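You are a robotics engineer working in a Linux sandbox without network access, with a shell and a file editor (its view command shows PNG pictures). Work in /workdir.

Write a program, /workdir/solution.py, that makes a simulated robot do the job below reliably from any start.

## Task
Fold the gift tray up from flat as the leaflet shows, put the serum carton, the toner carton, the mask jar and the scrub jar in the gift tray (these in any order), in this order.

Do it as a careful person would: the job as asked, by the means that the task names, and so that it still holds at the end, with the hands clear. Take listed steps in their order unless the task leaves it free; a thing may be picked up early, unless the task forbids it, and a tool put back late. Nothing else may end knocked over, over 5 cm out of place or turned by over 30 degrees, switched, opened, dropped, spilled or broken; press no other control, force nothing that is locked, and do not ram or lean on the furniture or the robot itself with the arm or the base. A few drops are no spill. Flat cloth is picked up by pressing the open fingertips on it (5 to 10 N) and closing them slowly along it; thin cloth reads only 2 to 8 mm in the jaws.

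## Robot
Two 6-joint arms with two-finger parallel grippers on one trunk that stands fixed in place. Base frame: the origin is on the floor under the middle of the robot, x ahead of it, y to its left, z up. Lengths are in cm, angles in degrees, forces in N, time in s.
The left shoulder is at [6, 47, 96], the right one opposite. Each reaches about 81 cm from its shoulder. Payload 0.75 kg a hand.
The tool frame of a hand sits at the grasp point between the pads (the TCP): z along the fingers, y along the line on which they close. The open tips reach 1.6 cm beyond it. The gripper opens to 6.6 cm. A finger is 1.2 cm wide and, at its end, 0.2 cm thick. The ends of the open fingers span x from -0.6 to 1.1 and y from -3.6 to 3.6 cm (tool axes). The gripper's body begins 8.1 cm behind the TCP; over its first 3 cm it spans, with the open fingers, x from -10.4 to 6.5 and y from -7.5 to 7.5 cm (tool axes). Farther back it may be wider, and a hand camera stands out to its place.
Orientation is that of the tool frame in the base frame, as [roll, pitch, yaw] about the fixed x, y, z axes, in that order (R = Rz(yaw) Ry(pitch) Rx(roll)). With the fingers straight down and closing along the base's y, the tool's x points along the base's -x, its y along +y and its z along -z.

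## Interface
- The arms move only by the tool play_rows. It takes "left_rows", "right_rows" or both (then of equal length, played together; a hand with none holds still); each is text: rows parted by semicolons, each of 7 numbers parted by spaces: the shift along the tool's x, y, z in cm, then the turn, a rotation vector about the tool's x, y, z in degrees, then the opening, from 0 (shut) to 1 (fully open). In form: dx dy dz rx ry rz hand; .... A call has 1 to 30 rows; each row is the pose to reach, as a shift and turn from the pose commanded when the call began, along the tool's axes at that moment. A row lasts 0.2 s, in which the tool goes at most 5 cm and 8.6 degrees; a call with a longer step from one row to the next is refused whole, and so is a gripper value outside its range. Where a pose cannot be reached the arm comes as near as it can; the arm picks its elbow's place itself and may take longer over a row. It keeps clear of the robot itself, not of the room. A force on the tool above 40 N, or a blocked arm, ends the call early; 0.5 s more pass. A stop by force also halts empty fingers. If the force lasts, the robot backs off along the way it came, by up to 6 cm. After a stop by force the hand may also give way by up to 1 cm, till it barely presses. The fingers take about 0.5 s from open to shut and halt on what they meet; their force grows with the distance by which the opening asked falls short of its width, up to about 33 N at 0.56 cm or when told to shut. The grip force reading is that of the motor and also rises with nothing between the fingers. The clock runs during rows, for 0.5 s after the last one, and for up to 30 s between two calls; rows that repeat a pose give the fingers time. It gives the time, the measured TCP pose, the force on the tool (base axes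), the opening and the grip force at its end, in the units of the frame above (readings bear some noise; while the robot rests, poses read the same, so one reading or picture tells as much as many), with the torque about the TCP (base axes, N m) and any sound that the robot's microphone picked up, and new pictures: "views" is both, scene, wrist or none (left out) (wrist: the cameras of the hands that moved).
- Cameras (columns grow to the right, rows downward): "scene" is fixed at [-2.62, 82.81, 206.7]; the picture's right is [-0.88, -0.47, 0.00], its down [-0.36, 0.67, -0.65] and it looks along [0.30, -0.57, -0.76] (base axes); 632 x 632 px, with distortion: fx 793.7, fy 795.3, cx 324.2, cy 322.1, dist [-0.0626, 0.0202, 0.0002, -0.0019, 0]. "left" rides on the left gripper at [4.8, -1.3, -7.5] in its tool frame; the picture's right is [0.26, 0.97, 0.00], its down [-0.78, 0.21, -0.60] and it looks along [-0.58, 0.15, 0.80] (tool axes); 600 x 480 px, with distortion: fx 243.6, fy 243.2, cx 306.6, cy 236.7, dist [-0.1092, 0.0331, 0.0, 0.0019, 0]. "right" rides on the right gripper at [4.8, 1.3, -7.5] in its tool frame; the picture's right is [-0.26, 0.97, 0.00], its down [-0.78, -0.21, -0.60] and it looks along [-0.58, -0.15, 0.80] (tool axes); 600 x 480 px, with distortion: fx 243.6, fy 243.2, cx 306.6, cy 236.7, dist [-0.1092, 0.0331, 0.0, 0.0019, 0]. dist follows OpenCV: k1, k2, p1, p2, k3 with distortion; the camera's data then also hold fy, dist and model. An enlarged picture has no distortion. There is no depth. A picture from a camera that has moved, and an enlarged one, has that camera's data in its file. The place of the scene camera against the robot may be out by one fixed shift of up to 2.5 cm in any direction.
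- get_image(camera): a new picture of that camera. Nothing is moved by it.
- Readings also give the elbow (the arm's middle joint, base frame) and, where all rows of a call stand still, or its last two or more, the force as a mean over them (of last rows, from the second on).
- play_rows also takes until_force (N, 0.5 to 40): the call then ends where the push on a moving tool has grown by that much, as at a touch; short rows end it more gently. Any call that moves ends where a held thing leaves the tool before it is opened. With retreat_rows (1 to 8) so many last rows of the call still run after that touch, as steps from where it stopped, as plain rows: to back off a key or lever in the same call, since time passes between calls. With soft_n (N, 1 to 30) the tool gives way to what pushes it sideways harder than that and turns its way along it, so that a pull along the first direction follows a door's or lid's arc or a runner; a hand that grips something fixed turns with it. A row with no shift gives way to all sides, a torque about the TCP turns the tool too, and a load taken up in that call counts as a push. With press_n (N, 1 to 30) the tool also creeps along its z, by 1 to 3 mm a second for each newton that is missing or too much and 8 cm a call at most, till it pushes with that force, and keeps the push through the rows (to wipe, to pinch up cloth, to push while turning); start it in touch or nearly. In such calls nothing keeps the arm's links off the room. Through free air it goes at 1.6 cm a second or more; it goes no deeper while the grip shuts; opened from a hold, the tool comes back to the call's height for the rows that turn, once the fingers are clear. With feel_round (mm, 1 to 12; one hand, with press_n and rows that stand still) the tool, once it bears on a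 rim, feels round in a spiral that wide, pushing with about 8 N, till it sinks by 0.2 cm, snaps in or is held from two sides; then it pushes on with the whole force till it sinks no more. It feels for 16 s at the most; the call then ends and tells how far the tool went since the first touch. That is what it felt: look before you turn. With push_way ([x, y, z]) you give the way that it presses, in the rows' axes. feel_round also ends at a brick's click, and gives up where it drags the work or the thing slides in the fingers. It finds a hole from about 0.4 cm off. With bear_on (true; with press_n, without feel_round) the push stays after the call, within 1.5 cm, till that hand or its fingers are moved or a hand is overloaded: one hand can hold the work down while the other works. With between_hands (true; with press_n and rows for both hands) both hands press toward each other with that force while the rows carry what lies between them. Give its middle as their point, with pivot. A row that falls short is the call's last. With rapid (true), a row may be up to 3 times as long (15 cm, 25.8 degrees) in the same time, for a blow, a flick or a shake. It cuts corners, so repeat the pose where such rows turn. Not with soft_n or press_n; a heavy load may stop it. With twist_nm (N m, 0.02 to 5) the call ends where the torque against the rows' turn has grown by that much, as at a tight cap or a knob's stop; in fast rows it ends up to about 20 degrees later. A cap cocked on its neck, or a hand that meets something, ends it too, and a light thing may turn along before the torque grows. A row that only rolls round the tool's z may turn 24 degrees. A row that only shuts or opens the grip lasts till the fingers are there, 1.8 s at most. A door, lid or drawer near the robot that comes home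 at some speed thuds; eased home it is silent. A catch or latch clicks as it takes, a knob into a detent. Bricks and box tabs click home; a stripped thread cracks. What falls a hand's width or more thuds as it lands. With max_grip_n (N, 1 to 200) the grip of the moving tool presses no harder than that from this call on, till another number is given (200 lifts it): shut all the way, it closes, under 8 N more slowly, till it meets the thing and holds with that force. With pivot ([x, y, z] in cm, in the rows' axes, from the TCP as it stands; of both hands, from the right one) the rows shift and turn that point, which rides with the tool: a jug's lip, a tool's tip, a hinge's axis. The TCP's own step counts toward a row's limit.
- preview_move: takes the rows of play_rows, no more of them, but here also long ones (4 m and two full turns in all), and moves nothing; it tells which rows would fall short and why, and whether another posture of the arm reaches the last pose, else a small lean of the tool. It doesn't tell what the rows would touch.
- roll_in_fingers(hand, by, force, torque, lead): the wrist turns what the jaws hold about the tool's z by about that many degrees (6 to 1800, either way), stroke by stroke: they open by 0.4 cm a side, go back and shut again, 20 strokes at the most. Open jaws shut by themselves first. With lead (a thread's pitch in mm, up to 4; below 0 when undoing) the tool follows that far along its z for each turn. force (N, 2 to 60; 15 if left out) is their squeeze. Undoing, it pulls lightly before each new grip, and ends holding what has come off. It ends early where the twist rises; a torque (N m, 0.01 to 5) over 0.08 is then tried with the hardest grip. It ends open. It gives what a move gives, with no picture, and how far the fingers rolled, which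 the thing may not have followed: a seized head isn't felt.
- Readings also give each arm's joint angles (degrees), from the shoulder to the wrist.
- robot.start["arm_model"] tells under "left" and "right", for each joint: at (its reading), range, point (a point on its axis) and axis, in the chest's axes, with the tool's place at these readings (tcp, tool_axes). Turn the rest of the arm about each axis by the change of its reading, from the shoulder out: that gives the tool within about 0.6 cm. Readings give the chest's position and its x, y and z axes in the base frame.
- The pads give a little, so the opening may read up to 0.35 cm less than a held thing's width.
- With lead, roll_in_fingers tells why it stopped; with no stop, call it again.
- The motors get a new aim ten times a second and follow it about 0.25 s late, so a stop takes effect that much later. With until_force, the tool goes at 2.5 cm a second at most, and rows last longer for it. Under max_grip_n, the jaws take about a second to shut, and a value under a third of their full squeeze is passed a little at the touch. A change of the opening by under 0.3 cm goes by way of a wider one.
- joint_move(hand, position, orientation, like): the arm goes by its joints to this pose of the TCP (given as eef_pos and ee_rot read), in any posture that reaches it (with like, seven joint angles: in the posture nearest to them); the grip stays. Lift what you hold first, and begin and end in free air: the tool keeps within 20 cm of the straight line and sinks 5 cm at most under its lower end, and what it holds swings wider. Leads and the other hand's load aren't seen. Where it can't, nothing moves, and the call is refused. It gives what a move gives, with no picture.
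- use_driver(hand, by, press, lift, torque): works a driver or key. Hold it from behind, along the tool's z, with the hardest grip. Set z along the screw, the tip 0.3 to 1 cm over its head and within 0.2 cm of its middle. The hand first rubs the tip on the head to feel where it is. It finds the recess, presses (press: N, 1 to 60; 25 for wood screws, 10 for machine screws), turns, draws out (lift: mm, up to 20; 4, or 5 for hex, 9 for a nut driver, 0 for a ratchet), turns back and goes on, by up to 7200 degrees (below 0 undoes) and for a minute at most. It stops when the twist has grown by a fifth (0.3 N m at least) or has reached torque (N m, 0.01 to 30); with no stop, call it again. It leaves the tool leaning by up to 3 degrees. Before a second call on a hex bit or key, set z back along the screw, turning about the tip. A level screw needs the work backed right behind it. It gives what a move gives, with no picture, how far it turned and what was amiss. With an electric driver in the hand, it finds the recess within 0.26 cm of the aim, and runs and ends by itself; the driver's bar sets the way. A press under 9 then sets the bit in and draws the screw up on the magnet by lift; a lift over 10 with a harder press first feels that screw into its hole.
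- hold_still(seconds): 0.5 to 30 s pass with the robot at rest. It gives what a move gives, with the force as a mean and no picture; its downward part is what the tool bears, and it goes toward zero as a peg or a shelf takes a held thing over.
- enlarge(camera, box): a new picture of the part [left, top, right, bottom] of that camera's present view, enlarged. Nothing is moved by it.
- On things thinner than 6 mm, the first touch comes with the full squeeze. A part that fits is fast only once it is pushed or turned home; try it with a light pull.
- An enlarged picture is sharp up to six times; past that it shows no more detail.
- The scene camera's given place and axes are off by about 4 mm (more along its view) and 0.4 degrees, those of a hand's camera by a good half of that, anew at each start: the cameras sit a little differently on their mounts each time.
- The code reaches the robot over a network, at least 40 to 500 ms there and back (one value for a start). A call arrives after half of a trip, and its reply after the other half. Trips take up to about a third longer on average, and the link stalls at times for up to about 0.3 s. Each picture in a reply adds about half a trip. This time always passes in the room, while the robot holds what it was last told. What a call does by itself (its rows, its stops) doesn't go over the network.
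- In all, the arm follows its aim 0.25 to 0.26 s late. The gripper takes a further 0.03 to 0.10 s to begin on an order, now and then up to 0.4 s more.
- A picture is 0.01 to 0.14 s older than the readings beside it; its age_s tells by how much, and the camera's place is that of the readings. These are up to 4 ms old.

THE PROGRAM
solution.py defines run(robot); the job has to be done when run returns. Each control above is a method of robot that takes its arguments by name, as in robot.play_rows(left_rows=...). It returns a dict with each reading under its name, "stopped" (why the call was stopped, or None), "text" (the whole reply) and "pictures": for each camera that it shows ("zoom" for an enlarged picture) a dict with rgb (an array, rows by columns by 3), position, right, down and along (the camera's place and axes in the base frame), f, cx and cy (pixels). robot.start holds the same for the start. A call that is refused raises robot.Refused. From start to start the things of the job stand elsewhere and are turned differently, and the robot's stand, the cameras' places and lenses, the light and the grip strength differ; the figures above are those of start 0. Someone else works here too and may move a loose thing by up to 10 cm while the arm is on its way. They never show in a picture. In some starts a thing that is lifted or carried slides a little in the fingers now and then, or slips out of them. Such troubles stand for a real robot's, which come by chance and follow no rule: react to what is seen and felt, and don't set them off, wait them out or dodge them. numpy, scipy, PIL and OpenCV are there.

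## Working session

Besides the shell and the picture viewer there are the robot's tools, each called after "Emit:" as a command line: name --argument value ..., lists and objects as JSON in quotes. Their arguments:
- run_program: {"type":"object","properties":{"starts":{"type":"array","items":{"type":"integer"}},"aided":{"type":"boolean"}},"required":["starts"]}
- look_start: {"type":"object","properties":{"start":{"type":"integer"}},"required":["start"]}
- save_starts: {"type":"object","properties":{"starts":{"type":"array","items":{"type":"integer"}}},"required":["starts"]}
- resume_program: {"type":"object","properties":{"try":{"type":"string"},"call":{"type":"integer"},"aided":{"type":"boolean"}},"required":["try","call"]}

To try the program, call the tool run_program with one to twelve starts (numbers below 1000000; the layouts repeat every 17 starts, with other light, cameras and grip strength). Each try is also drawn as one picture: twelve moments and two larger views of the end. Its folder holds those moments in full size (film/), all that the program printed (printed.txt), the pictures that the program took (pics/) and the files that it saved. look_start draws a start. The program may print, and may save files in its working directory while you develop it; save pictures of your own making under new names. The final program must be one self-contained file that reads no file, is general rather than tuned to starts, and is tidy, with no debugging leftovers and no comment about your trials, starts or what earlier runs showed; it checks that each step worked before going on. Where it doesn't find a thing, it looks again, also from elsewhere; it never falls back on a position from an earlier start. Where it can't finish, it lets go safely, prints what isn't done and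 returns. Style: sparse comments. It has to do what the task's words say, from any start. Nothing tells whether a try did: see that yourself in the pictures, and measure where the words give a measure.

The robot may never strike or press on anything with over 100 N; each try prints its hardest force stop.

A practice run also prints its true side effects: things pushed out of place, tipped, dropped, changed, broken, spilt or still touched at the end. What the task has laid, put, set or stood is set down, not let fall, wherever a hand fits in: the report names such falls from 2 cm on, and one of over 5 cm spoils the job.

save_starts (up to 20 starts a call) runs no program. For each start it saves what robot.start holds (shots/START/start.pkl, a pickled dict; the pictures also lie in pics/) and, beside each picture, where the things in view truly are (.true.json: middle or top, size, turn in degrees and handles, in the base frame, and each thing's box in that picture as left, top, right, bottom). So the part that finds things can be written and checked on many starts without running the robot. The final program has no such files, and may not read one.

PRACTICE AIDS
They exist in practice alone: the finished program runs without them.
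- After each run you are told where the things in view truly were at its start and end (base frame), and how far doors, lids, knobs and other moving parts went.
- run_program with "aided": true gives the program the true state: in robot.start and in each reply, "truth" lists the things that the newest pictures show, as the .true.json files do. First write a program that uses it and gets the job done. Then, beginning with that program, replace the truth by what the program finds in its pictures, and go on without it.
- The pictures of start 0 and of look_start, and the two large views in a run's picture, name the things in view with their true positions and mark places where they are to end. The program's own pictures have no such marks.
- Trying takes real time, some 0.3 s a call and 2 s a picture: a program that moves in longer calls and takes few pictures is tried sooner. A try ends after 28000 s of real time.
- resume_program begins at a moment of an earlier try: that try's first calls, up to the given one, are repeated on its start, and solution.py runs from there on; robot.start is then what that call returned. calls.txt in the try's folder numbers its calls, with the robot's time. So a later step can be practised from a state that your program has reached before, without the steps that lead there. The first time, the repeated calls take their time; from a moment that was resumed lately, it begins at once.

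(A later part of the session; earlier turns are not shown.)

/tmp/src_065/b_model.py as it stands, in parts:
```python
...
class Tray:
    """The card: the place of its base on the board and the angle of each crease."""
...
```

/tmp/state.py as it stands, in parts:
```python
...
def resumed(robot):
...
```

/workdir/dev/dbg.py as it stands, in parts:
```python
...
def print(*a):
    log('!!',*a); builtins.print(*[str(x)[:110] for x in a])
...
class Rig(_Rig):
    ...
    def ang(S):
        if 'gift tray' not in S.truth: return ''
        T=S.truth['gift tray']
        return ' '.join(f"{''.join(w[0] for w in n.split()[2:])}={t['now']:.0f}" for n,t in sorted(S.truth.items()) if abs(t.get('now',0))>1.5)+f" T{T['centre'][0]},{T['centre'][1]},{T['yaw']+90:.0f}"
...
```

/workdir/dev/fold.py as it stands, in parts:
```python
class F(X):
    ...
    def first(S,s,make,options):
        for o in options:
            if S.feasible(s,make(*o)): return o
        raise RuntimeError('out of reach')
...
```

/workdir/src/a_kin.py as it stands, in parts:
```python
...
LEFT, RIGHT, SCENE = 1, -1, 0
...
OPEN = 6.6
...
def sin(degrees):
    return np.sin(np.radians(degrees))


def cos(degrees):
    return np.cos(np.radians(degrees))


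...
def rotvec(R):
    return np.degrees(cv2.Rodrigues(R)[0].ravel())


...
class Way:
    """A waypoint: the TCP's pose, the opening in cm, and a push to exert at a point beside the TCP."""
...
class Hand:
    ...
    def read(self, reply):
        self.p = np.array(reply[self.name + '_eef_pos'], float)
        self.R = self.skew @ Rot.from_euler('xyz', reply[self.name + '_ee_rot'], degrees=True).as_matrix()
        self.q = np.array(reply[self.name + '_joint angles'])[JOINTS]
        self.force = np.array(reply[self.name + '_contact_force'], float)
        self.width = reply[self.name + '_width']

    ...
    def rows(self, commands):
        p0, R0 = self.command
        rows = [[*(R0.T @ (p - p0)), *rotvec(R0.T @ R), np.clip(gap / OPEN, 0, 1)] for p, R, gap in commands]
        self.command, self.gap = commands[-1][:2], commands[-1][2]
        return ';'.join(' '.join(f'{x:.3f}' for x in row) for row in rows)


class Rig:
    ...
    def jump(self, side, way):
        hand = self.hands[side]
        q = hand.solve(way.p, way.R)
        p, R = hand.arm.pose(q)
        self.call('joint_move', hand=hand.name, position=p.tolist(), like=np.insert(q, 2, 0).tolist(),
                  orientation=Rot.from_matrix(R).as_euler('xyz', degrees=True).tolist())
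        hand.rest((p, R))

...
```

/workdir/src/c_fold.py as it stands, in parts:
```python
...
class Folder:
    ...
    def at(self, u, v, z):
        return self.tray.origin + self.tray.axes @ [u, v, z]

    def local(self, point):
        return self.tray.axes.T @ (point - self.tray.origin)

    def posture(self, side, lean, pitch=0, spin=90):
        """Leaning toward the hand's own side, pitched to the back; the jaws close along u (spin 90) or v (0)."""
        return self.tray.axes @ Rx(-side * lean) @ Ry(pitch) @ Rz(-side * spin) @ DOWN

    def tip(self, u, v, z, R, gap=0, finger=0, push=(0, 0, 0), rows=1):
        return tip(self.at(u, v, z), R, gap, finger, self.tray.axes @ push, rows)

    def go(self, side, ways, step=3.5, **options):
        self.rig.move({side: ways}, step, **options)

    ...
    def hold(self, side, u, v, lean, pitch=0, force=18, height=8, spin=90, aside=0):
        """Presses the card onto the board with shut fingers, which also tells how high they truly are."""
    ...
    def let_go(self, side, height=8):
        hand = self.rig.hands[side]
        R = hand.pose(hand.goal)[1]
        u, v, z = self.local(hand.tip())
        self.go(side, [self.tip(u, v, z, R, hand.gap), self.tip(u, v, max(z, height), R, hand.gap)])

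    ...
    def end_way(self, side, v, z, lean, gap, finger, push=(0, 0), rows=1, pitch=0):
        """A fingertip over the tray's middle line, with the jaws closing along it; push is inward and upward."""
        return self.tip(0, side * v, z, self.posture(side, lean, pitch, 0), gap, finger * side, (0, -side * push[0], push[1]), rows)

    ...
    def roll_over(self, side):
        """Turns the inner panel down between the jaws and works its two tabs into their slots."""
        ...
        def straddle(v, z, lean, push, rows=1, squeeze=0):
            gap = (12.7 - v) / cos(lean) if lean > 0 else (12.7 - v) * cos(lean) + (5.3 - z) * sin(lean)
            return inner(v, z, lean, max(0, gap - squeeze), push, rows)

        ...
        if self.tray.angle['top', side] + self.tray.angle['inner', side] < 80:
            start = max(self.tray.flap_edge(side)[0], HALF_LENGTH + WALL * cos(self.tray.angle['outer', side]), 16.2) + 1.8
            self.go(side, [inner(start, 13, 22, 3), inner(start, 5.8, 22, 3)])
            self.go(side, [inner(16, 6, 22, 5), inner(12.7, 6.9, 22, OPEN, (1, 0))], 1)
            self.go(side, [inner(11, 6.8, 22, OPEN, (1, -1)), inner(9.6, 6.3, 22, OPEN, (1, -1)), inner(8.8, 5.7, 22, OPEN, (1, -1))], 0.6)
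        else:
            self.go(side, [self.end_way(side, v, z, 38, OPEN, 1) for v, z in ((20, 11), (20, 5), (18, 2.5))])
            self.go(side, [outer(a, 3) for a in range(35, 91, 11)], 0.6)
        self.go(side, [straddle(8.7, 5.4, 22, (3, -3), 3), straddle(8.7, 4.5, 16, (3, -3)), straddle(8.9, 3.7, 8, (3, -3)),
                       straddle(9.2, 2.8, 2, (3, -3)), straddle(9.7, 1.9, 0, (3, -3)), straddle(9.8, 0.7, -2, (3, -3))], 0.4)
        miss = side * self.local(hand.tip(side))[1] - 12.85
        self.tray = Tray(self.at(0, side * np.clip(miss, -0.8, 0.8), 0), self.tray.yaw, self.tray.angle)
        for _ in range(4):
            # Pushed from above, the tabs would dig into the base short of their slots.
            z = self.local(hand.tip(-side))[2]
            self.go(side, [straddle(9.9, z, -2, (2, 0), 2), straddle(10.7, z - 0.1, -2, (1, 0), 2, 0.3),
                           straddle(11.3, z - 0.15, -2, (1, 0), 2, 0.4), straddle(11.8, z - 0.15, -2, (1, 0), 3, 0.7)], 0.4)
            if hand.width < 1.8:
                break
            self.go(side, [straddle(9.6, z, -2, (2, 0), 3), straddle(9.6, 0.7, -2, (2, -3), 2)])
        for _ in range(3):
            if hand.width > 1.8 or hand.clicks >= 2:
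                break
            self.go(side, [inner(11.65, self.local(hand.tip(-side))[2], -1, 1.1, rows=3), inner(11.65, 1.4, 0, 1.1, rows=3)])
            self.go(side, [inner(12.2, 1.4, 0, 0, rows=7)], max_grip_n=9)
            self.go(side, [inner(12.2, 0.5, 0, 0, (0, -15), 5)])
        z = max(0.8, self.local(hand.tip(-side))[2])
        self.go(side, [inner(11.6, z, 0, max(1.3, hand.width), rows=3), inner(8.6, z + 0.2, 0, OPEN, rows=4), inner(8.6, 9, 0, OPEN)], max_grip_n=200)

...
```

```bash
cd /workdir; W=150 ./lg 071_start106 'roll_over|STEP close|STEP latch|STEP seat|seat_t|heard' | cut -c1-140 | awk 'NR<=24 || NR>=68'; for r in 103 105 109 116; do echo == $r; W=130 ./lg 066_start$r 'roll_over|heard' | grep -v 'w6\.[56]'| grep -v -E '(17|18|20)\.[0-9] [45]\.[0-9]' | head -16; done
```

```text
STEP close the right end 1
STEP close the right end 2
[204] roll_over r [0 -20.8 4.6][0 -18 5.8] w3.04 e[-0 -0 -0.1] o0.0 F[0 1 3.] lfe=97 row=48 rwt=52 T37.7,5.9,6
[205] roll_over r [-0.1 -18.6 4.5][-0.1 -12.5 7.1] w6.56 e[-0.1 0.2 0.1] o0.0 F[-6 -5 1.] lfe=97 row=75 rwt=56 T37.7,5.9,6
[206] roll_over r [-0.1 -14.8 3.2][-0.1 -8.8 5.7] w6.56 e[-0.1 0 -0 ] o0.0 F[-6 -7 3.] lfe=97 riw=5 row=90 rwt=82 T37.7,5.9,6
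[207] roll_over r [0.2 -12.8 0.8][0.3 -10 0.8] w2.77 e[0.3 -0.2 0.1] o0.0 F[-4 -13 9.] lfe=97 riw=58 row=90 rwt=98 T37.7,5.9,6
[208] roll_over r [-0.3 -12.8 0.2][-0.3 -10.6 0.2] w2.20 e[-0.3 0.1 -0.4] o0.0 F[6 8 -4.] lfe=97 riw=123 row=89 rwt=37 T37.7,5.9,6
[209] roll_over r [-0.3 -12.9 0.3][-0.2 -9.8 0.2] w3.11 e[-0.2 -0.3 -0.5] o0.0 F[-7 -14 5.] lfe=97 riw=107 row=87 rwt=39 T37.7,5.9,6
[210] roll_over r [-0.2 -12.8 0.2][-0.2 -10.6 0.2] w2.24 e[-0.2 0.1 0.2] o0.0 F[1 -0 -1.] lfe=97 riw=122 row=89 rwt=38 T37.7,5.9,6
[211] roll_over r [-0.1 -12.9 0.3][-0.1 -9.6 0.2] w3.27 e[-0.1 -0.2 -0.5] o0.0 F[2 -3 -4.] lfe=97 riw=109 row=86 rwt=33 T37.7,5.9,6
[212] roll_over r [-0.1 -12.9 0.3][-0.1 -9.7 0.2] w3.20 e[-0.2 0.5 0.2] o0.0 F[6 9 -1.] lfe=97 riw=114 row=86 rwt=29 T37.7,5.9,6
[213] roll_over r [-0.1 -12.9 0.4][-0.1 -9.7 0.3] w3.20 e[-0.1 -0.2 -0.4] o0.0 F[-4 -12 -7.] lfe=97 riw=112 row=86 rwt=32 T37.7,5.9,6
[214] roll_over r [-0.1 -12.9 0.3][-0 -9.8 0.2] w3.09 e[-0.1 0.4 0.1] o0.0 F[7 10 -2.] lfe=97 riw=115 row=87 rwt=30 T37.7,5.9,6
[215] roll_over r [-0.1 -12.9 0.3][-0.1 -9.8 0.2] w3.14 e[-0 -0.3 -0.5] o0.0 F[-2 -7 -8.] lfe=97 riw=114 row=87 rwt=32 T37.7,5.9,6
[216] roll_over r [-0.2 -15.1 8.8][-0.1 -8.5 8.8] w6.57 e[-0.2 0 -0.2] o0.0 F[0 -1 -4.] lfe=97 riw=68 row=51 rwt=45 T37.6,5.7,6
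STEP close the right end 3
[232] roll_over r [-0.3 -18.1 2.4][-0.3 -12.8 6.5] w6.61 e[-0.3 -0.1 -0.1] o0.0 F[-5 -2 2.] lfe=97 riw=68 row=50 rwt=45 T37.4,5.6,4
[233] roll_over r [-0.1 -12.8 4.1][0.1 -7.6 8.3] w6.61 e[0 -0.1 -0 ] o0.0 F[-8 -13 5.] lfe=97 riw=68 row=90 rwt=45 T37.4,5.6,4
[234] roll_over r [0.2 -13 0.5][0.3 -10.2 0.5] w2.77 e[0.3 -0.4 -0.2] o0.0 F[-5 -15 6.] lfe=97 riw=90 row=90 rwt=68 T37.4,5.7,4
[235] roll_over r [0.3 -12.8 0.2][0.4 -11.9 0.2] w0.84 e[0.4 -0.5 -0.1] o0.0 F[5 2 0.] lfe=97 riw=111 row=90 rwt=69 T37.4,5.7,4
[236] roll_over r [0.1 -12.9 1.2][0.1 -11.7 1.2] w1.18 e[0.1 -0.1 -0.2] o0.0 F[4 4 1.] lfe=97 riw=107 row=90 rwt=70 T37.4,5.7,4
[237] roll_over r [0 -12.8 1.2][0.1 -12 1.2] w0.87 e[0.1 -0.2 -0.2] o0.0 F[2 1 -2.] lfe=97 riw=110 row=90 rwt=70 T37.4,5.7,4
[238] roll_over r [0.1 -12.8 0.4][0.1 -11.9 0.4] w0.92 e[0.1 -0.2 -0.1] o0.0 F[-1 -0 18.] lfe=97 riw=110 row=90 rwt=70 T37.4,5.7,4
[239] roll_over r [-0.1 -12.9 0.8][-0.1 -11.7 0.8] w1.13 e[-0.1 -0.1 -0.6] o0.0 F[5 8 -5.] lfe=97 riw=109 row=90 rwt=69 T37.4,5.7,4
[357] roll_over l [0.3 10.4 1.1][0.2 13.2 1.1] w2.85 e[0.3 0.6 0.4] o0.1 F[-2 10 5.] liw=55 low=90 lwt=99 riw=87 row=90 rwt=92 T38.5,5.9,1
[358] roll_over l [0.3 12 1.4][0.3 12.8 1.4] w0.88 e[0.3 0.6 0.5] o0.1 F[5 -1 1.] liw=111 low=90 lwt=70 riw=87 row=90 rwt=92 T38.5,5.9,1
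[359] roll_over l [-0.2 11.8 1.7][-0.2 12.9 1.7] w1.10 e[-0.2 0.2 0.3] o0.1 F[4 -3 -3.] liw=109 low=90 lwt=70 riw=87 row=90 rwt=92 T38.5,5.9
[360] roll_over l [-0.2 11.9 1.7][-0.2 12.8 1.7] w0.89 e[-0.2 0.2 0.3] o0.1 F[3 -3 -1.] liw=109 low=90 lwt=71 riw=87 row=90 rwt=92 T38.5,5.9
 >> heard: click, click
[361] roll_over l [-0.1 11.9 0.6][-0.1 12.9 0.6] w0.94 e[-0.2 0.2 0.2] o0.1 F[2 -2 15.] liw=100 low=90 lwt=81 riw=87 row=90 rwt=92 T38.5,5.9
[362] roll_over l [-0.3 8.9 9.1][-0.3 15.5 9.1] w6.60 e[-0.3 0.3 0.1] o0.1 F[-1 0 -3.] liw=98 low=90 lwt=81 riw=87 row=90 rwt=92 T38.5,5.9,1
STEP seat the left tabs 1
[371] seat_tabs l [-0.2 11.6 6.3] w0.01 e[-0.2 0.1 -0.2] o0.1 F[0 1 1.] liw=98 low=90 lwt=81 riw=87 row=90 rwt=92 T38.5,5.9,1
[372] seat_tabs l [-0.6 11.9 4 ] w0.01 e[-0.5 0.3 -1.2] o0.1 F[3 -2 6.] liw=98 low=90 lwt=81 riw=87 row=90 rwt=92 T38.5,6.2,1
[373] seat_tabs l [0 11.5 8.9] w0.01 e[0 0 -0.1] o0.1 F[0 0 -3.] liw=98 low=90 lwt=81 riw=87 row=90 rwt=92 T38.5,6.5,1
== 103
[211] roll_over r [0.1 -12.6 1.9][0.1 -9.7 1.9] w2.84 e[0.1 0.1 0 ] o0.2 F[0 -4 6.] riw=50 row=90 rwt=99 T38.9,3.9,5
[212] roll_over r [0 -12.6 2.2][0 -11.8 2.1] w0.81 e[0.1 -0.3 0 ] o0.2 F[4 3 -1.] riw=110 row=90 rwt=70 T38.9,3.9,5
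 >> heard: click, click
[213] roll_over r [-0.1 -12.7 1.2][-0.2 -11.6 1.2] w1.12 e[-0.1 0 -0.2] o0.2 F[1 2 2.] riw=98 row=90 rwt=81 T38.9,3.9,5
[214] roll_over r [-0.3 -12.6 0.9][-0.3 -11.7 0.9] w0.84 e[-0.3 0 -0.5] o0.2 F[2 4 4.] riw=99 row=90 rwt=81 T38.9,3.9,5
[215] roll_over r [-0.2 -12.6 0.7][-0.2 -11.7 0.7] w0.87 e[-0.2 0 0.2] o0.2 F[-0 -0 25.] riw=99 row=90 rwt=81 T38.9,3.9,5
[264] roll_over l [-0 9.8 2 ][-0.1 12.8 2 ] w2.97 e[-0 0.1 0.1] o0.1 F[0 2 3.] liw=49 low=90 lwt=99 riw=85 row=90 rwt=94 T38.6,3.8
[265] roll_over l [-0 11.9 2.3][-0 12.8 2.4] w0.86 e[-0.1 0.5 0.1] o0.1 F[2 -0 -3.] liw=111 low=90 lwt=69 riw=85 row=90 rwt=94 T38
 >> heard: click, click
[266] roll_over l [-0.1 11.8 1.6][-0.1 12.9 1.6] w1.10 e[-0.1 0.2 0.2] o0.1 F[-0 -1 2.] liw=98 low=90 lwt=81 riw=85 row=90 rwt=94 
[267] roll_over l [-0.1 11.9 1.5][-0.1 12.8 1.5] w0.87 e[-0.1 0.2 0.1] o0.1 F[-2 -0 1.] liw=99 low=90 lwt=82 riw=85 row=90 rwt=94 
[268] roll_over l [-0.1 11.9 0.3][-0.1 12.8 0.3] w0.88 e[-0.1 0.2 -0.2] o0.1 F[1 -3 17.] liw=95 low=90 lwt=86 riw=85 row=90 rwt=94
== 105
[227] roll_over r [0.1 -12.7 2.3][0.2 -9.9 2.3] w2.84 e[0.2 -0.1 0.4] o0.2 F[-3 -7 8.] riw=46 row=90 rwt=100 T40.3,-3.5,-3
[228] roll_over r [-0 -12.7 2.4][0 -10.7 2.3] w2.04 e[0 0.1 -0.2] o0.2 F[8 7 -4.] riw=59 row=90 rwt=99 T40.3,-3.5,-3
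[229] roll_over r [-0.2 -12.7 2.6][-0.1 -9.6 2.6] w3.05 e[-0.1 -0.1 -0.2] o0.2 F[-0 -4 -6.] riw=46 row=90 rwt=94 T40.4,-3.5,-3
[230] roll_over r [-0.2 -12.7 2.7][-0.2 -10.7 2.6] w1.97 e[-0.2 0.1 -0.2] o0.2 F[6 7 -2.] riw=58 row=90 rwt=99 T40.4,-3.5,-3
[231] roll_over r [-0.3 -12.7 3.1][-0.2 -9.4 3.1] w3.24 e[-0.2 -0 -0 ] o0.2 F[0 -3 -6.] riw=45 row=90 rwt=89 T40.4,-3.5,-3
[232] roll_over r [-0.3 -12.7 3.1][-0.2 -10.9 3 ] w1.77 e[-0.2 0.1 -0.2] o0.2 F[4 5 -3.] riw=59 row=90 rwt=98 T40.4,-3.5,-3
[233] roll_over r [-0.2 -12.7 3.1][-0.2 -11.1 3.1] w1.60 e[-0.2 0.3 1.7] o0.2 F[-7 -5 29.] riw=69 row=90 rwt=91 T40.4,-3.5,-3
[234] roll_over r [0 -12.7 2.7][0 -11 2.7] w1.75 e[0 0.3 1.3] o0.2 F[-4 -2 19.] riw=68 row=89 rwt=93 T40.4,-3.5,-3
[235] roll_over r [0.2 -12.8 1.5][0.2 -10.5 1.5] w2.23 e[0.2 0.5 1 ] o0.2 F[-0 1 27.] riw=68 row=89 rwt=93 T40.4,-3.5,-3
[258] roll_over r [-0.2 -12.7 1.9][-0.1 -9.8 1.9] w2.93 e[-0.1 -0 -0 ] o0.2 F[-1 -6 4.] riw=67 row=90 rwt=82 T40.3,-3.5,-3
[259] roll_over r [-0.2 -12.8 1.9][-0.2 -11.2 1.9] w1.57 e[-0.2 -0.1 -0.2] o0.2 F[5 4 -6.] riw=93 row=90 rwt=76 T40.3,-3.5,-3
[261] roll_over r [-0 -12.8 1.5][-0 -11.7 1.5] w1.14 e[-0 -0 0.1] o0.2 F[-1 1 5.] riw=107 row=90 rwt=70 T40.3,-3.5,-3
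[262] roll_over r [0 -12.8 1.4][0 -11.7 1.4] w1.02 e[0 -0 0.] o0.2 F[-2 -1 7.] riw=108 row=90 rwt=70 T40.3,-3.5,-3
[263] roll_over r [0 -12.8 0.2][0 -11.7 0.2] w1.04 e[0 -0.1 -0.3] o0.2 F[2 3 18.] riw=109 row=90 rwt=70 T40.3,-3.5,-3
[264] roll_over r [-0.1 -12.8 1 ][-0.1 -11.7 1 ] w1.13 e[-0.1 -0 -0.4] o0.2 F[4 4 -4.] riw=109 row=90 rwt=70 T40.3,-3.5,-3
[265] roll_over r [-0.1 -12.8 1.1][-0.1 -11.9 1.1] w0.86 e[-0.1 -0.1 -0.3] o0.2 F[4 5 0.] riw=105 row=90 rwt=76 T40.3,-3.5,-3
== 109
[175] roll_over r [-0.1 -12.1 2.1][-0.1 -9.2 2.1] w2.92 e[-0.2 0.6 0.2] o0.0 F[-2 -3 5.] riw=48 row=90 rwt=100 T38.6,-2.8,5
[176] roll_over r [-0.2 -12.2 2.2][-0.2 -10 2.2] w2.11 e[-0.2 0.7 -0.1] o0.0 F[7 10 -2.] riw=62 row=89 rwt=97 T38.6,-2.8,5
[177] roll_over r [-0.4 -12.2 2.4][-0.4 -8.9 2.5] w3.33 e[-0.4 0.4 -0.1] o0.0 F[0 -1 -4.] riw=48 row=88 rwt=93 T38.6,-2.8,5
[178] roll_over r [-0.4 -12.1 2.5][-0.4 -10.2 2.5] w1.93 e[-0.5 0.6 -0.2] o0.0 F[4 7 -5.] riw=61 row=89 rwt=98 T38.6,-2.8,5
[179] roll_over r [-0.5 -12.3 2.7][-0.4 -8.9 2.8] w3.34 e[-0.5 0.4 -0.2] o0.0 F[-2 -2 -5.] riw=49 row=88 rwt=90 T38.6,-2.8,5
[180] roll_over r [-0.4 -12.1 2.8][-0.4 -10.2 2.8] w1.90 e[-0.4 0.7 -0.2] o0.0 F[3 7 -7.] riw=59 row=90 rwt=98 T38.6,-2.8,5
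[181] roll_over r [-0.3 -12.2 3.2][-0.3 -8.8 3.2] w3.40 e[-0.3 0.5 -0 ] o0.0 F[-1 -1 -0.] riw=46 row=89 rwt=86 T38.6,-2.8,5
[204] roll_over r [-0.4 -12.3 1.9][-0.3 -9.4 1.9] w2.90 e[-0.4 0.4 -0 ] o0.0 F[-4 -4 3.] riw=64 row=88 rwt=90 T38.6,-2.7,5
[205] roll_over r [-0.5 -12.1 2.1][-0.5 -10.5 2 ] w1.62 e[-0.5 0.5 -0.1] o0.0 F[3 5 -0.] riw=90 row=89 rwt=78 T38.6,-2.7,5
[206] roll_over r [-0.5 -12.1 2 ][-0.5 -10.7 2 ] w1.35 e[-0.5 0.8 0.6] o0.0 F[-2 2 13.] riw=99 row=89 rwt=73 T38.6,-2.7,5
[207] roll_over r [-0.5 -12.1 2 ][-0.5 -10.7 2 ] w1.34 e[-0.5 0.8 0.6] o0.0 F[-2 2 13.] riw=99 row=89 rwt=73 T38.6,-2.7,5
[208] roll_over r [-0.4 -12 0.6][-0.4 -10.5 0.7] w1.55 e[-0.5 0.9 0.1] o0.0 F[2 8 19.] riw=100 row=89 rwt=73 T38.6,-2.7,5
[209] roll_over r [-0.2 -12.7 1.5][-0.2 -11 1.5] w1.66 e[-0.2 0.3 0.1] o0.0 F[4 7 -4.] riw=109 row=90 rwt=70 T38.6,-2.7,5
[210] roll_over r [-0.3 -12 1.5][-0.3 -11.2 1.5] w0.86 e[-0.4 0.5 0.1] o0.0 F[3 6 -2.] riw=110 row=90 rwt=71 T38.6,-2.7,5
 >> heard: click, click
[211] roll_over r [-0.5 -12 0.3][-0.5 -11.2 0.3] w0.86 e[-0.5 0.5 -0.2] o0.0 F[3 7 16.] riw=98 row=90 rwt=82 T38.6,-2.8,5
== 116
[236] roll_over r [-0.2 -11.9 2 ][-0.2 -9 2.1] w2.93 e[-0.2 0.8 0.2] o0.1 F[-2 -2 4.] bw=86 riw=50 row=90 rwt=99 T41.2,-5.2,0
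[237] roll_over r [-0.3 -11.9 2.2][-0.3 -9.9 2.2] w2.05 e[-0.3 0.9 -0.1] o0.1 F[8 11 -6.] bw=86 riw=65 row=89 rwt=95 T41.2,-5.2,0
[238] roll_over r [-0.4 -12 2.8][-0.4 -8.7 2.8] w3.39 e[-0.4 0.7 0.2] o0.1 F[0 1 0.] bw=86 riw=51 row=87 rwt=89 T41.2,-5.2,0
[239] roll_over r [-0.4 -11.9 2.9][-0.4 -10.1 2.9] w1.80 e[-0.4 0.8 -0.1] o0.1 F[5 7 -5.] bw=86 riw=63 row=89 rwt=96 T41.2,-5.2,0
[240] roll_over r [-0.6 -11.9 3.4][-0.5 -8.9 3.4] w3.04 e[-0.5 0.6 0.1] o0.1 F[1 0 -3.] bw=86 riw=49 row=89 rwt=87 T41.2,-5.2,0
[241] roll_over r [-0.5 -12 3.6][-0.5 -10.4 3.6] w1.60 e[-0.5 0.7 -0 ] o0.1 F[4 7 -4.] bw=86 riw=62 row=89 rwt=98 T41.2,-5.2,0
[242] roll_over r [-0.4 -12 3.3][-0.4 -10.3 3.4] w1.67 e[-0.4 1 2 ] o0.1 F[-10 -2 27.] bw=86 riw=62 row=89 rwt=97 T41.2,-5.2,0
[243] roll_over r [-0.1 -11.9 2.7][-0.1 -10 2.7] w1.88 e[-0.2 1.2 1.3] o0.1 F[-3 3 17.] bw=86 riw=64 row=89 rwt=96 T41.2,-5.2,0
[244] roll_over r [-0.1 -11.9 1.3][-0.1 -9.5 1.3] w2.41 e[-0.2 1.4 0.8] o0.1 F[2 7 22.] bw=86 riw=65 row=89 rwt=96 T41.2,-5.2,0
[266] roll_over r [-0.4 -11.9 1.9][-0.4 -9 2 ] w2.91 e[-0.4 0.7 0.1] o0.1 F[-4 -5 5.] riw=74 row=88 rwt=79 T41.2,-5.2,1
[267] roll_over r [-0.4 -11.9 2.3][-0.4 -10.2 2.3] w1.72 e[-0.4 0.8 0 ] o0.1 F[4 6 -2.] riw=86 row=89 rwt=81 T41.3,-5.2,1
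[268] roll_over r [-0.3 -11.8 2.2][-0.3 -10.6 2.2] w1.28 e[-0.4 1 0.8] o0.1 F[-2 3 13.] riw=102 row=89 rwt=71 T41.3,-5.2,1
[269] roll_over r [-0.3 -11.8 2.1][-0.3 -10.6 2.1] w1.23 e[-0.3 1 0.7] o0.1 F[-1 3 12.] riw=103 row=89 rwt=71 T41.3,-5.2,1
[270] roll_over r [-0.5 -11.8 0.5][-0.5 -10.4 0.5] w1.38 e[-0.5 1 -0 ] o0.1 F[0 7 20.] riw=104 row=90 rwt=70 T41.3,-5.2,1
[272] roll_over r [-0.6 -12 1.1][-0.6 -10.8 1.1] w1.23 e[-0.6 0.8 -0.3] o0.1 F[4 7 -5.] riw=109 row=90 rwt=70 T41.3,-5.3,0
[273] roll_over r [-0.6 -11.9 1.1][-0.6 -11 1.1] w0.89 e[-0.6 0.8 -0.3] o0.1 F[3 7 -2.] riw=109 row=90 rwt=71 T41.3,-5.3,0
```

```bash
cd /workdir; cp -r src /tmp/src_071; python3 - <<'E'
import re
s=open('src/a_kin.py').read()
s=s.replace("""        p0, R0 = self.command
        rows = [[*(R0.T @ (p - p0)), *rotvec(R0.T @ R), np.clip(gap / OPEN, 0, 1)] for p, R, gap in commands]
""","""        \"\"\"The opening goes in twentieths, since a smaller change would make the jaws open wider first.\"\"\"
        p0, R0 = self.command
        rows = [[*(R0.T @ (p - p0)), *rotvec(R0.T @ R), np.clip(round(20 * gap / OPEN) / 20, 0, 1)] for p, R, gap in commands]
""")
open('src/a_kin.py','w').write(s)
s=open('src/c_fold.py').read()
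a=s.index("        self.go(side, [straddle(8.7, 5.4, 22, (3, -3), 3)")
b=s.index("        for _ in range(3):\n            if hand.width > 1.8")
s=s[:a]+"""        self.go(side, [straddle(8.7, 5.4, 22, (3, -3), 3), straddle(8.7, 4.5, 16, (3, -3)), straddle(8.9, 3.7, 8, (3, -3)),
                       straddle(9.2, 2.8, 2, (3, -3)), straddle(9.7, 2.2, 0, (3, -3))], 0.4)
        miss = side * self.local(hand.tip(side))[1] - 12.85
        self.tray = Tray(self.at(0, side * np.clip(miss, -0.8, 0.8), 0), self.tray.yaw, self.tray.angle)
        for v, z in (10.05, 1.2), (10.05, 0.9), (9.75, 0.7), (9.75, 0.5):
            # Squeezed too high up, the tabs dig into the base; too far past its edge, the panel buckles upward.
            self.go(side, [straddle(v, hand.tip(-side)[2] - self.tray.origin[2], -2, (2, 0), 2), straddle(v, z, -2, (2, -3), 2)], 0.4)
            z = self.local(hand.tip(-side))[2]
            self.go(side, [straddle(v, z, -2, (2, 0), 2), straddle(10.7, z - 0.1, -2, (1, 0), 2, 0.3),
                           straddle(11.3, z - 0.15, -2, (1, 0), 2, 0.4), straddle(11.8, z - 0.15, -2, (1, 0), 3, 0.7)], 0.4)
            if hand.width < 1.8:
                break
"""+s[b:]
open('src/c_fold.py','w').write(s)
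E
cat > dev/r2.py <<'E'
def run(robot):
    job=resumed(robot); side=RIGHT; h=job.rig.hands[side]
    def inner(v, z, lean, gap, push=(0, 0), rows=1):
        return job.end_way(side, v, z, lean, gap, -1, push, rows, 0)
    def st(n):
        T=job.rig.truth; print(n,h.clicks,h.width,job.local(h.tip(-side)),h.force,[(k[10:],round(t['now'],1)) for k,t in T.items() if 'right' in k and 'wall' in k and 'now' in t])
    if h.width<1.5:
        h.gap=0.2
        w=inner(11.65,1.0,0,1.0); job.rig.jump(side,Way(h.p-h.offset,h.R,0)) if 0 else None
        for g,f in PLAN:
            job.go(side,[inner(11.65, job.local(h.tip(-side))[2], -1, 1.3, rows=3), inner(11.65, 1.8, 0, 1.3, rows=3)],max_grip_n=200); st('open')
            job.go(side,[inner(12.2, 1.8, 0, 0, rows=7)], max_grip_n=g); st('pinch')
            job.go(side,[inner(12.2, 0.5, 0, 0, (0, -f), 7)]); st(f'press {g}')
            if h.clicks: break
    else:
        w=job.tip(0, side * 19, 16, job.posture(side, 15, 0, 0), OPEN)
        job.rig.jump(side,w); job.go(side,[w])
        h.offset[2]+=DZ
        job.roll_over(side)
        print('clicks',h.clicks,job.rig.ang())
DZ=0
PLAN=[(3,8),(5,10),(14,22)]
E
grep -n -B3 -A3 '^\[24[12]\]' runs/071_start102/log.txt | cut -c1-150; sed -n '240,243p;273,275p' runs/071_start102/calls.txt | cut -c1-120; ./mkres dev/r2.py 071_start102:242 071_start102:274
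```

```text
240 523.2 s play_rows
241 523.6 s enlarge
242 524.2 s get_image
243 527.5 s play_rows
273 602.3 s play_rows
274 605.3 s play_rows
275 607.9 s play_rows
```

Emit:
resume_program --try "071_start102" --call 274 --aided true

```text
start 102: the program ran to its end; ended at 630 s after 9 calls; force stops 0; side effects: gift tray is still touched; gift tray right side is still touched; gift tray right inner is still touched; picture: runs/072_start102/film.png
truly, at the start (base frame, cm): gift tray middle [51.9, 1.5, 74.9], turned -90.0 degrees; serum carton middle [58.6, 28.6, 76.5], turned 174.0 degrees; gift tray inside top [52.3, 1.5, 75.1], turned -90.0 degrees; toner carton middle [66.9, -30.9, 76.5], turned 141.0 degrees; mask jar middle [57.6, 35.8, 76.8], turned 168.0 degrees; scrub jar middle [41.6, -23.2, 76.8], turned 66.0 degrees; gift tray left front ear middle [42.3, 16.9, 74.9], turned to 0.0 degrees (shut 90.0, open 0.0); gift tray right front ear middle [42.4, -13.9, 74.9], turned to 0.0 degrees (shut 90.0, open 0.0); gift tray front wall middle [42.2, 1.5, 74.9], turned to 0.0 degrees (shut 90.0, open 0.0); gift tray left outer wall middle [51.8, 16.7, 74.9], turned to 0.0 degrees (shut 90.0, open 0.0); gift tray left wall top middle [51.8, 19.6, 74.9], turned to 0.0 degrees (shut 90.0, open 0.0); gift tray left inner wall middle [51.8, 22.4, 74.9], turned to 0.0 degrees (shut 90.0, open 0.0); gift tray right outer wall middle [52.0, -13.6, 74.9], turned to 0.0 degrees (shut 90.0, open 0.0); gift tray right wall top middle [52.0, -16.5, 74.9], turned to 0.0 degrees (shut 90.0, open 0.0); blue work board middle [53.9, 1.5, 74.4], turned -90.0 degrees; gift tray right inner wall middle [52.0, -19.4, 74.9], turned to 0.0 degrees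 (shut 90.0, open 0.0)
truly, at the end (base frame, cm): gift tray middle [42.9, 2.0, 74.9], turned -94.0 degrees; serum carton middle [44.3, 35.1, 76.5], turned -178.0 degrees; toner carton middle [67.0, -30.9, 76.5], turned 141.0 degrees; mask jar middle [57.7, 35.9, 76.8], turned 168.0 degrees; scrub jar middle [41.9, -31.2, 76.8], turned 67.0 degrees; gift tray right outer wall middle [42.0, -10.6, 77.5], turned to 89.7 degrees (shut 90.0, open 0.0); gift tray right inner wall middle [42.1, -10.0, 77.5], turned to 91.4 degrees (shut 90.0, open 0.0); gift tray right wall top middle [42.1, -10.3, 80.1], turned to 89.1 degrees (shut 90.0, open 0.0); gift tray right front ear middle [38.2, -10.0, 77.3], turned to 89.6 degrees (shut 90.0, open 0.0); gift tray left front ear middle [39.7, 14.4, 77.3], turned to 90.0 degrees (shut 90.0, open 0.0); gift tray left back ear middle [47.5, 14.1, 77.3], turned to 87.0 degrees (shut 90.0, open 0.0); gift tray front wall middle [35.8, 2.4, 77.5], turned to 91.3 degrees (shut 90.0, open 0.0); gift tray back wall middle [49.9, 1.5, 77.5], turned to 91.3 degrees (shut 90.0, open 0.0); gift tray left outer wall middle [43.8, 17.1, 75.0], turned to 0.1 degrees (shut 90.0, open 0.0); gift tray left wall top middle [44.0, 20.0, 75.0], turned to -0.0 degrees (shut 90.0, open 0.0); blue work board middle [54.0, 1.6, 74.4], turned -90.0 degrees
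truly, parts that move: gift tray left front ear turns from 90 (shut) to 0 (open) degrees: 0 at the start, -75.3 to 168.8 on the way, 90 at the end; gift tray right front ear turns from 90 (shut) to 0 (open) degrees: 0 at the start, -75.3 to 170 on the way, 89.6 at the end; gift tray front wall turns from 90 (shut) to 0 (open) degrees: 0 at the start, -2.9 to 159.8 on the way, 91.3 at the end; gift tray left outer wall turns from 90 (shut) to 0 (open) degrees: 0 at the start, 0 to 2 on the way, 0.1 at the end; gift tray left wall top turns from 90 (shut) to 0 (open) degrees: 0 at the start, 0 to 0 on the way, -0 at the end; gift tray left inner wall turns from 90 (shut) to 0 (open) degrees: 0 at the start, 0 to 0 on the way, -0 at the end; gift tray right outer wall turns from 90 (shut) to 0 (open) degrees: 0 at the start, 0 to 90.5 on the way, 89.7 at the end; gift tray right wall top turns from 90 (shut) to 0 (open) degrees: 0 at the start, 0 to 99.8 on the way, 89.1 at the end
open 0 1.42 [  0.  -11.4   1.4] [ 6.1  3.7 -5.6] [('right outer wall', 89.5), ('right inner wall', 93.9), ('right wall top', 85.3)]
pinch 0 0.86 [  0.  -11.9   1.5] [-3.6 -5.6 -0.1] [('right outer wall', 90.2), ('right inner wall', 94.1), ('right wall top', 86.4)]
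press 3 0 0.87 [  0.1 -11.9   1.5] [ -9.  -12.6  23.4] [('right outer wall', 90.5), ('right inner wall', 94.1), ('right wall top', 86.4)]
open 0 1.31 [  0.1 -11.5   1.6] [ 6.8  4.8 -4.5] [('right outer wall', 89.5), ('right inner wall', 93.0), ('right wall top', 86.2)]
pinch 0 1.02 [  0.1 -11.8   1.6] [-5.5 -7.1 -0.2] [('right outer wall', 90.5), ('right inner wall', 93.3), ('right wall top', 86.2)]
press 5 0 0.93 [  0.3 -11.9   0.4] [-3.6 -7.9 14.2] [('right outer wall', 89.5), ('right inner wall', 91.0), ('right wall top', 89.4)]
open 0 1.38 [  0.  -11.4   1.7] [ 6.1  4.5 -4.3] [('right outer wall', 89.5), ('right inner wall', 90.7), ('right wall top', 88.5)]
pinch 0 0.9 [  0.  -11.8   1.7] [ -7.9 -11.7  -0.5] [('right outer wall', 90.3), ('right inner wall', 91.6), ('right wall top', 89.0)]
press 14 0 0.92 [  0.2 -11.8   0.4] [ 0.8 -2.6 25.4] [('right outer wall', 89.7), ('right inner wall', 91.4), ('right wall top', 89.1)]
```

Emit:
resume_program --try "071_start102" --call 242 --aided true

```text
start 102: the program ran to its end; ended at 544 s after 14 calls; force stops 0; side effects: gift tray is still touched; picture: runs/073_start102/film.png
truly, at the start (base frame, cm): gift tray middle [51.9, 1.5, 74.9], turned -90.0 degrees; serum carton middle [58.6, 28.6, 76.5], turned 174.0 degrees; gift tray inside top [52.3, 1.5, 75.1], turned -90.0 degrees; toner carton middle [66.9, -30.9, 76.5], turned 141.0 degrees; mask jar middle [57.6, 35.8, 76.8], turned 168.0 degrees; scrub jar middle [41.6, -23.2, 76.8], turned 66.0 degrees; gift tray left front ear middle [42.3, 16.9, 74.9], turned to 0.0 degrees (shut 90.0, open 0.0); gift tray right front ear middle [42.4, -13.9, 74.9], turned to 0.0 degrees (shut 90.0, open 0.0); gift tray front wall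 middle [42.2, 1.5, 74.9], turned to 0.0 degrees (shut 90.0, open 0.0); gift tray left outer wall middle [51.8, 16.7, 74.9], turned to 0.0 degrees (shut 90.0, open 0.0); gift tray left wall top middle [51.8, 19.6, 74.9], turned to 0.0 degrees (shut 90.0, open 0.0); gift tray left inner wall middle [51.8, 22.4, 74.9], turned to 0.0 degrees (shut 90.0, open 0.0); gift tray right outer wall middle [52.0, -13.6, 74.9], turned to 0.0 degrees (shut 90.0, open 0.0); gift tray right wall top middle [52.0, -16.5, 74.9], turned to 0.0 degrees (shut 90.0, open 0.0); blue work board middle [53.9, 1.5, 74.4], turned -90.0 degrees; gift tray right inner wall middle [52.0, -19.4, 74.9], turned to 0.0 degrees (shut 90.0, open 0.0)
truly, at the end (base frame, cm): gift tray middle [42.8, 1.9, 74.9], turned -92.0 degrees; serum carton middle [44.2, 35.0, 76.5], turned -178.0 degrees; gift tray inside top [43.2, 1.9, 75.1], turned -92.0 degrees; toner carton middle [67.0, -30.9, 76.5], turned 141.0 degrees; mask jar middle [57.6, 35.8, 76.8], turned 168.0 degrees; scrub jar middle [41.9, -31.3, 76.8], turned 67.0 degrees; gift tray right wall top middle [42.3, -10.4, 80.1], turned to 80.8 degrees (shut 90.0, open 0.0); gift tray right inner wall middle [42.3, -10.0, 77.7], turned to 98.3 degrees (shut 90.0, open 0.0); gift tray right outer wall middle [42.3, -10.7, 77.5], turned to 89.5 degrees (shut 90.0, open 0.0); gift tray left back ear middle [47.2, 14.1, 77.3], turned to 86.3 degrees (shut 90.0, open 0.0); gift tray left front ear middle [39.4, 14.3, 77.3], turned to 89.5 degrees (shut 90.0, open 0.0); gift tray right front ear middle [38.4, -10.2, 77.3], turned to 89.6 degrees (shut 90.0, open 0.0); gift tray back wall middle [49.9, 1.6, 77.5], turned to 91.3 degrees (shut 90.0,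 open 0.0); gift tray front wall middle [35.7, 2.2, 77.5], turned to 91.3 degrees (shut 90.0, open 0.0); gift tray left outer wall middle [43.4, 17.0, 75.0], turned to 0.1 degrees (shut 90.0, open 0.0); gift tray left wall top middle [43.5, 19.9, 75.0], turned to 0.0 degrees (shut 90.0, open 0.0)
truly, parts that move: gift tray left front ear turns from 90 (shut) to 0 (open) degrees: 0 at the start, -75.3 to 168.8 on the way, 89.5 at the end; gift tray right front ear turns from 90 (shut) to 0 (open) degrees: 0 at the start, -75.3 to 170 on the way, 89.6 at the end; gift tray front wall turns from 90 (shut) to 0 (open) degrees: 0 at the start, -2.9 to 159.8 on the way, 91.3 at the end; gift tray left outer wall turns from 90 (shut) to 0 (open) degrees: 0 at the start, 0 to 2 on the way, 0.1 at the end; gift tray left wall top turns from 90 (shut) to 0 (open) degrees: 0 at the start, 0 to 0 on the way, 0 at the end; gift tray left inner wall turns from 90 (shut) to 0 (open) degrees: 0 at the start, 0 to 0 on the way, -0 at the end; gift tray right outer wall turns from 90 (shut) to 0 (open) degrees: 0 at the start, 0 to 90.5 on the way, 89.5 at the end; gift tray right wall top turns from 90 (shut) to 0 (open) degrees: 0 at the start, 0 to 99.5 on the way, 80.8 at the end
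clicks 2 bw=91 fw=91 lbe=86 lfe=90 rbe=90 rfe=90 riw=98 row=90 rwt=81 T42.8,1.9,-2
```

```bash
cd /workdir; cat runs/072_start102/log.txt | grep -v '^!!' | cut -c1-200; W=150 ./lg 073_start102 .
```

```text
RESUMED [42.5  1.9 74.8 -2.7] bw=92 fw=92 lbe=87 lfe=90 rbe=90 rfe=90 riw=95 row=90 rwt=86 T42.8,1.9,-4
[1] run r [  0.  -12.8   1.4][  0.  -11.4   1.4] w1.42 e[ 0.   0.1 -0.4] o-0.1 F[ 6.  4. -6.] q5=60 bw=92 fw=92 lbe=87 lfe=90 rbe=90 rfe=90 riw=94 row=90 rwt=85 T42.8,1.9,-4
[2] run r [  0.  -12.8   1.5][  0.  -11.9   1.5] w0.86 e[ 0.  -0.1 -0.3] o-0.1 F[-4. -6. -0.] q5=60 bw=91 fw=91 lbe=87 lfe=90 rbe=90 rfe=90 riw=94 row=90 rwt=86 T42.8,1.9,-4
[3] run r [  0.1 -12.7   1.5][  0.1 -11.9   1.5] w0.87 e[ 0.1 -0.1  1. ] o-0.1 F[ -9. -13.  23.] q5=60 bw=91 fw=91 lbe=87 lfe=90 rbe=90 rfe=90 riw=94 row=90 rwt=86 T42.8,1.9,-4
[4] run r [  0.1 -12.8   1.6][  0.1 -11.5   1.6] w1.31 e[ 0.1  0.1 -0.2] o-0.1 F[ 7.  5. -4.] q5=60 bw=91 fw=91 lbe=87 lfe=90 rbe=90 rfe=90 riw=93 row=90 rwt=86 T42.8,1.9,-4
[5] run r [  0.1 -12.8   1.6][  0.1 -11.8   1.6] w1.02 e[ 0.1 -0.1 -0.2] o-0.1 F[-6. -7. -0.] q5=61 bw=91 fw=91 lbe=87 lfe=90 rbe=90 rfe=90 riw=93 row=90 rwt=86 T42.8,1.9,-4
[6] run r [  0.2 -12.8   0.4][  0.3 -11.9   0.4] w0.93 e[ 0.2 -0.2 -0.1] o-0.1 F[-4. -8. 14.] q5=59 bw=91 fw=91 lbe=87 lfe=90 rbe=90 rfe=90 riw=91 row=90 rwt=89 T42.8,1.9,-4
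[7] run r [  0.  -12.8   1.7][  0.  -11.4   1.7] w1.38 e[ 0.   0.2 -0.1] o-0.1 F[ 6.  4. -4.] q5=60 bw=91 fw=91 lbe=87 lfe=90 rbe=90 rfe=90 riw=91 row=90 rwt=88 T42.8,1.9,-4
[8] run r [  0.  -12.7   1.7][  0.  -11.8   1.7] w0.90 e[ 0.  -0.1 -0.1] o-0.1 F[ -8. -12.  -0.] q5=61 bw=91 fw=91 lbe=87 lfe=90 rbe=90 rfe=90 riw=92 row=90 rwt=89 T42.8,1.9,-4
[9] run r [  0.2 -12.7   0.3][  0.2 -11.8   0.4] w0.92 e[ 0.2 -0.1 -0.2] o-0.1 F[ 1. -3. 25.] q5=59 bw=91 fw=91 lbe=87 lfe=90 rbe=90 rfe=90 riw=91 row=90 rwt=89 T42.9,2.0,-4
RESUMED [42.6 1.9 74.8 -1.7] rwt=53 T42.8,1.8,-3
[2] run r [-0 -22.3 15 ][-0 -15.9 16.7] w6.63 e[-0 -0.1 -0.2] o-0.1 F[5 4 -1.] rwt=53 T42.8,1.8,-3
[3] roll_over r [0.2 -20.7 4.7][0.2 -18 5.8] w2.93 e[0.2 0.1 -0 ] o-0.1 F[0 1 2.] row=48 rwt=53 T42.8,1.8,-3
[4] roll_over r [-0.1 -18.7 4.5][-0 -12.7 7 ] w6.57 e[-0 0 0.1] o-0.1 F[-5 -6 1.] row=75 rwt=56 T42.8,1.8,-3
[5] roll_over r [-0.1 -15.1 3.1][-0 -9 5.5] w6.58 e[-0.1 -0.2 -0.2] o-0.1 F[-4 -7 4.] riw=5 row=90 rwt=84 T42.8,1.8,-3
 >> stopped in row 11 (right hand): the held thing left the tool; the commanded pose is now the measured one
[7] roll_over r [0.1 -13 2.2][0.2 -9.9 2.2] w3.08 e[0.2 -0.3 -0 ] o-0.1 F[-5 -11 6.] riw=46 row=90 rwt=99 T42.8,1.8,-3
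 >> stopped in row 3 (right hand): the held thing left the tool; the commanded pose is now the measured one
[9] roll_over r [-0 -12.6 1.2][0 -9.9 1.1] w2.74 e[0 0 -0.1] o-0.1 F[-3 -5 7.] riw=58 row=90 rwt=100 T42.8,2.0,-3
[10] roll_over r [0.1 -12 1.1][0.1 -11.2 1.1] w0.84 e[0.2 0.2 0.1] o-0.1 F[8 7 -1.] riw=110 row=90 rwt=70 T42.9,2.6,-3
[11] roll_over r [-0 -12.8 0.9][-0 -11.9 0.9] w0.88 e[-0 -0.1 -0.5] o-0.1 F[6 7 -3.] riw=110 row=90 rwt=70 T42.8,1.8,-2
[12] roll_over r [0 -12.8 1 ][0 -11.9 1 ] w0.87 e[0 -0.1 -0.4] o-0.1 F[6 6 -1.] riw=110 row=90 rwt=70 T42.8,1.8,-2
 >> heard: click, click
[13] roll_over r [0.1 -12.8 0.4][0.1 -11.9 0.4] w0.89 e[0.1 -0.1 -0.1] o-0.1 F[1 2 19.] riw=100 row=90 rwt=81 T42.8,1.8,-2
[14] roll_over r [0.1 -15.4 8.6][0.1 -8.8 8.6] w6.56 e[0.1 -0.2 -0.4] o-0.1 F[0 -1 -3.] riw=98 row=90 rwt=81 T42.8,1.9,-2
!! clicks 2 riw=98 row=90 rwt=81 T42.8,1.9,-2
```

```bash
cd /workdir; cat > dev/r2.py <<'E'
def run(robot):
    job=resumed(robot); side=RIGHT; h=job.rig.hands[side]
    def inner(v, z, lean, gap, push=(0, 0), rows=1):
        return job.end_way(side, v, z, lean, gap, -1, push, rows, 0)
    def straddle(v, z, lean, push, rows=1, squeeze=0):
        gap = (12.7 - v) / cos(lean) if lean > 0 else (12.7 - v) * cos(lean) + (5.3 - z) * sin(lean)
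        return inner(v, z, lean, max(0, gap - squeeze), push, rows)
    def st(n):
        T=job.rig.truth; print(n,h.clicks,h.width,job.local(h.tip(-side))[1:],h.force,*[round(T['gift tray right '+k]['now'],1) for k in ('outer wall','wall top','inner wall')])
    w=job.tip(0, side * 19, 16, job.posture(side, 15, 0, 0), OPEN)
    job.rig.jump(side,w); job.go(side,[w])
    job.let_go(-side,3); job.hold(-side, 0, -side * 5, 20, spin=0, height=3)
    S=job
    start=18
    S.go(side, [inner(start, 13, 22, 3), inner(start, 5.8, 22, 3)])
    S.go(side, [inner(16, 6, 22, 5), inner(12.7, 6.9, 22, OPEN, (1, 0))], 1)
    S.go(side, [inner(11, 6.8, 22, OPEN, (1, -1)), inner(9.6, 6.3, 22, OPEN, (1, -1)), inner(8.8, 5.7, 22, OPEN, (1, -1))], 0.6)
    S.go(side, [straddle(8.7, 5.4, 22, (3, -3), 3), straddle(8.7, 4.5, 16, (3, -3)), straddle(8.9, 3.7, 8, (3, -3)),
                       straddle(9.0, 2.8, 2, (3, -3)), straddle(9.0, 0.6, 0, (3, -3))], 0.4); st('down')
    for i in range(2):
        S.go(side,[straddle(11.8,0.6,-2,(1,0),6,0.7)]); st('toggle')
        S.go(side,[straddle(9.5,0.6,-2,(1,0),4)])
    S.go(side,[straddle(8.7,2,0,(1,0),4),straddle(8.7,4,10,(1,0),4)]); st('up')
    S.go(side, [straddle(8.9, 3.7, 8, (3, -3)), straddle(9.2, 2.8, 2, (3, -3)), straddle(9.7, 2.2, 0, (3, -3))], 0.4); st('down')
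    S.go(side, [straddle(10.05, 2.2, -2, (2, 0), 2), straddle(10.05, 1.2, -2, (2, -3), 2)], 0.4); st('down')
    z=S.local(h.tip(-side))[2]
    S.go(side, [straddle(10.05, z, -2, (2, 0), 2), straddle(10.7, z - 0.1, -2, (1, 0), 2, 0.3),
                           straddle(11.3, z - 0.15, -2, (1, 0), 2, 0.4), straddle(11.8, z - 0.15, -2, (1, 0), 3, 0.7)], 0.4); st('squeezed')
    for g,f,opened in PLAN:
        if h.clicks: break
        job.go(side,[inner(12.75-opened, job.local(h.tip(-side))[2], -1, opened, rows=3), inner(12.75-opened, 1.8, 0, opened, rows=3)],max_grip_n=200); st('open')
        job.go(side,[inner(12.3, 1.8, 0, 0, rows=7)], max_grip_n=g) if g else None; st('pinch')
        job.go(side,[inner(12.3 if g else 12.75-opened, 0.5, 0, 0 if g else opened, (0, -f), 7)]); st(f'press {g}')
PLAN=[(9,15,1.0),(0,3,1.0),(4,8,1.3),(14,22,1.3),(2,8,1.3)]
E
./mkres dev/r2.py 071_start102:242
```

```text
(no output)
```

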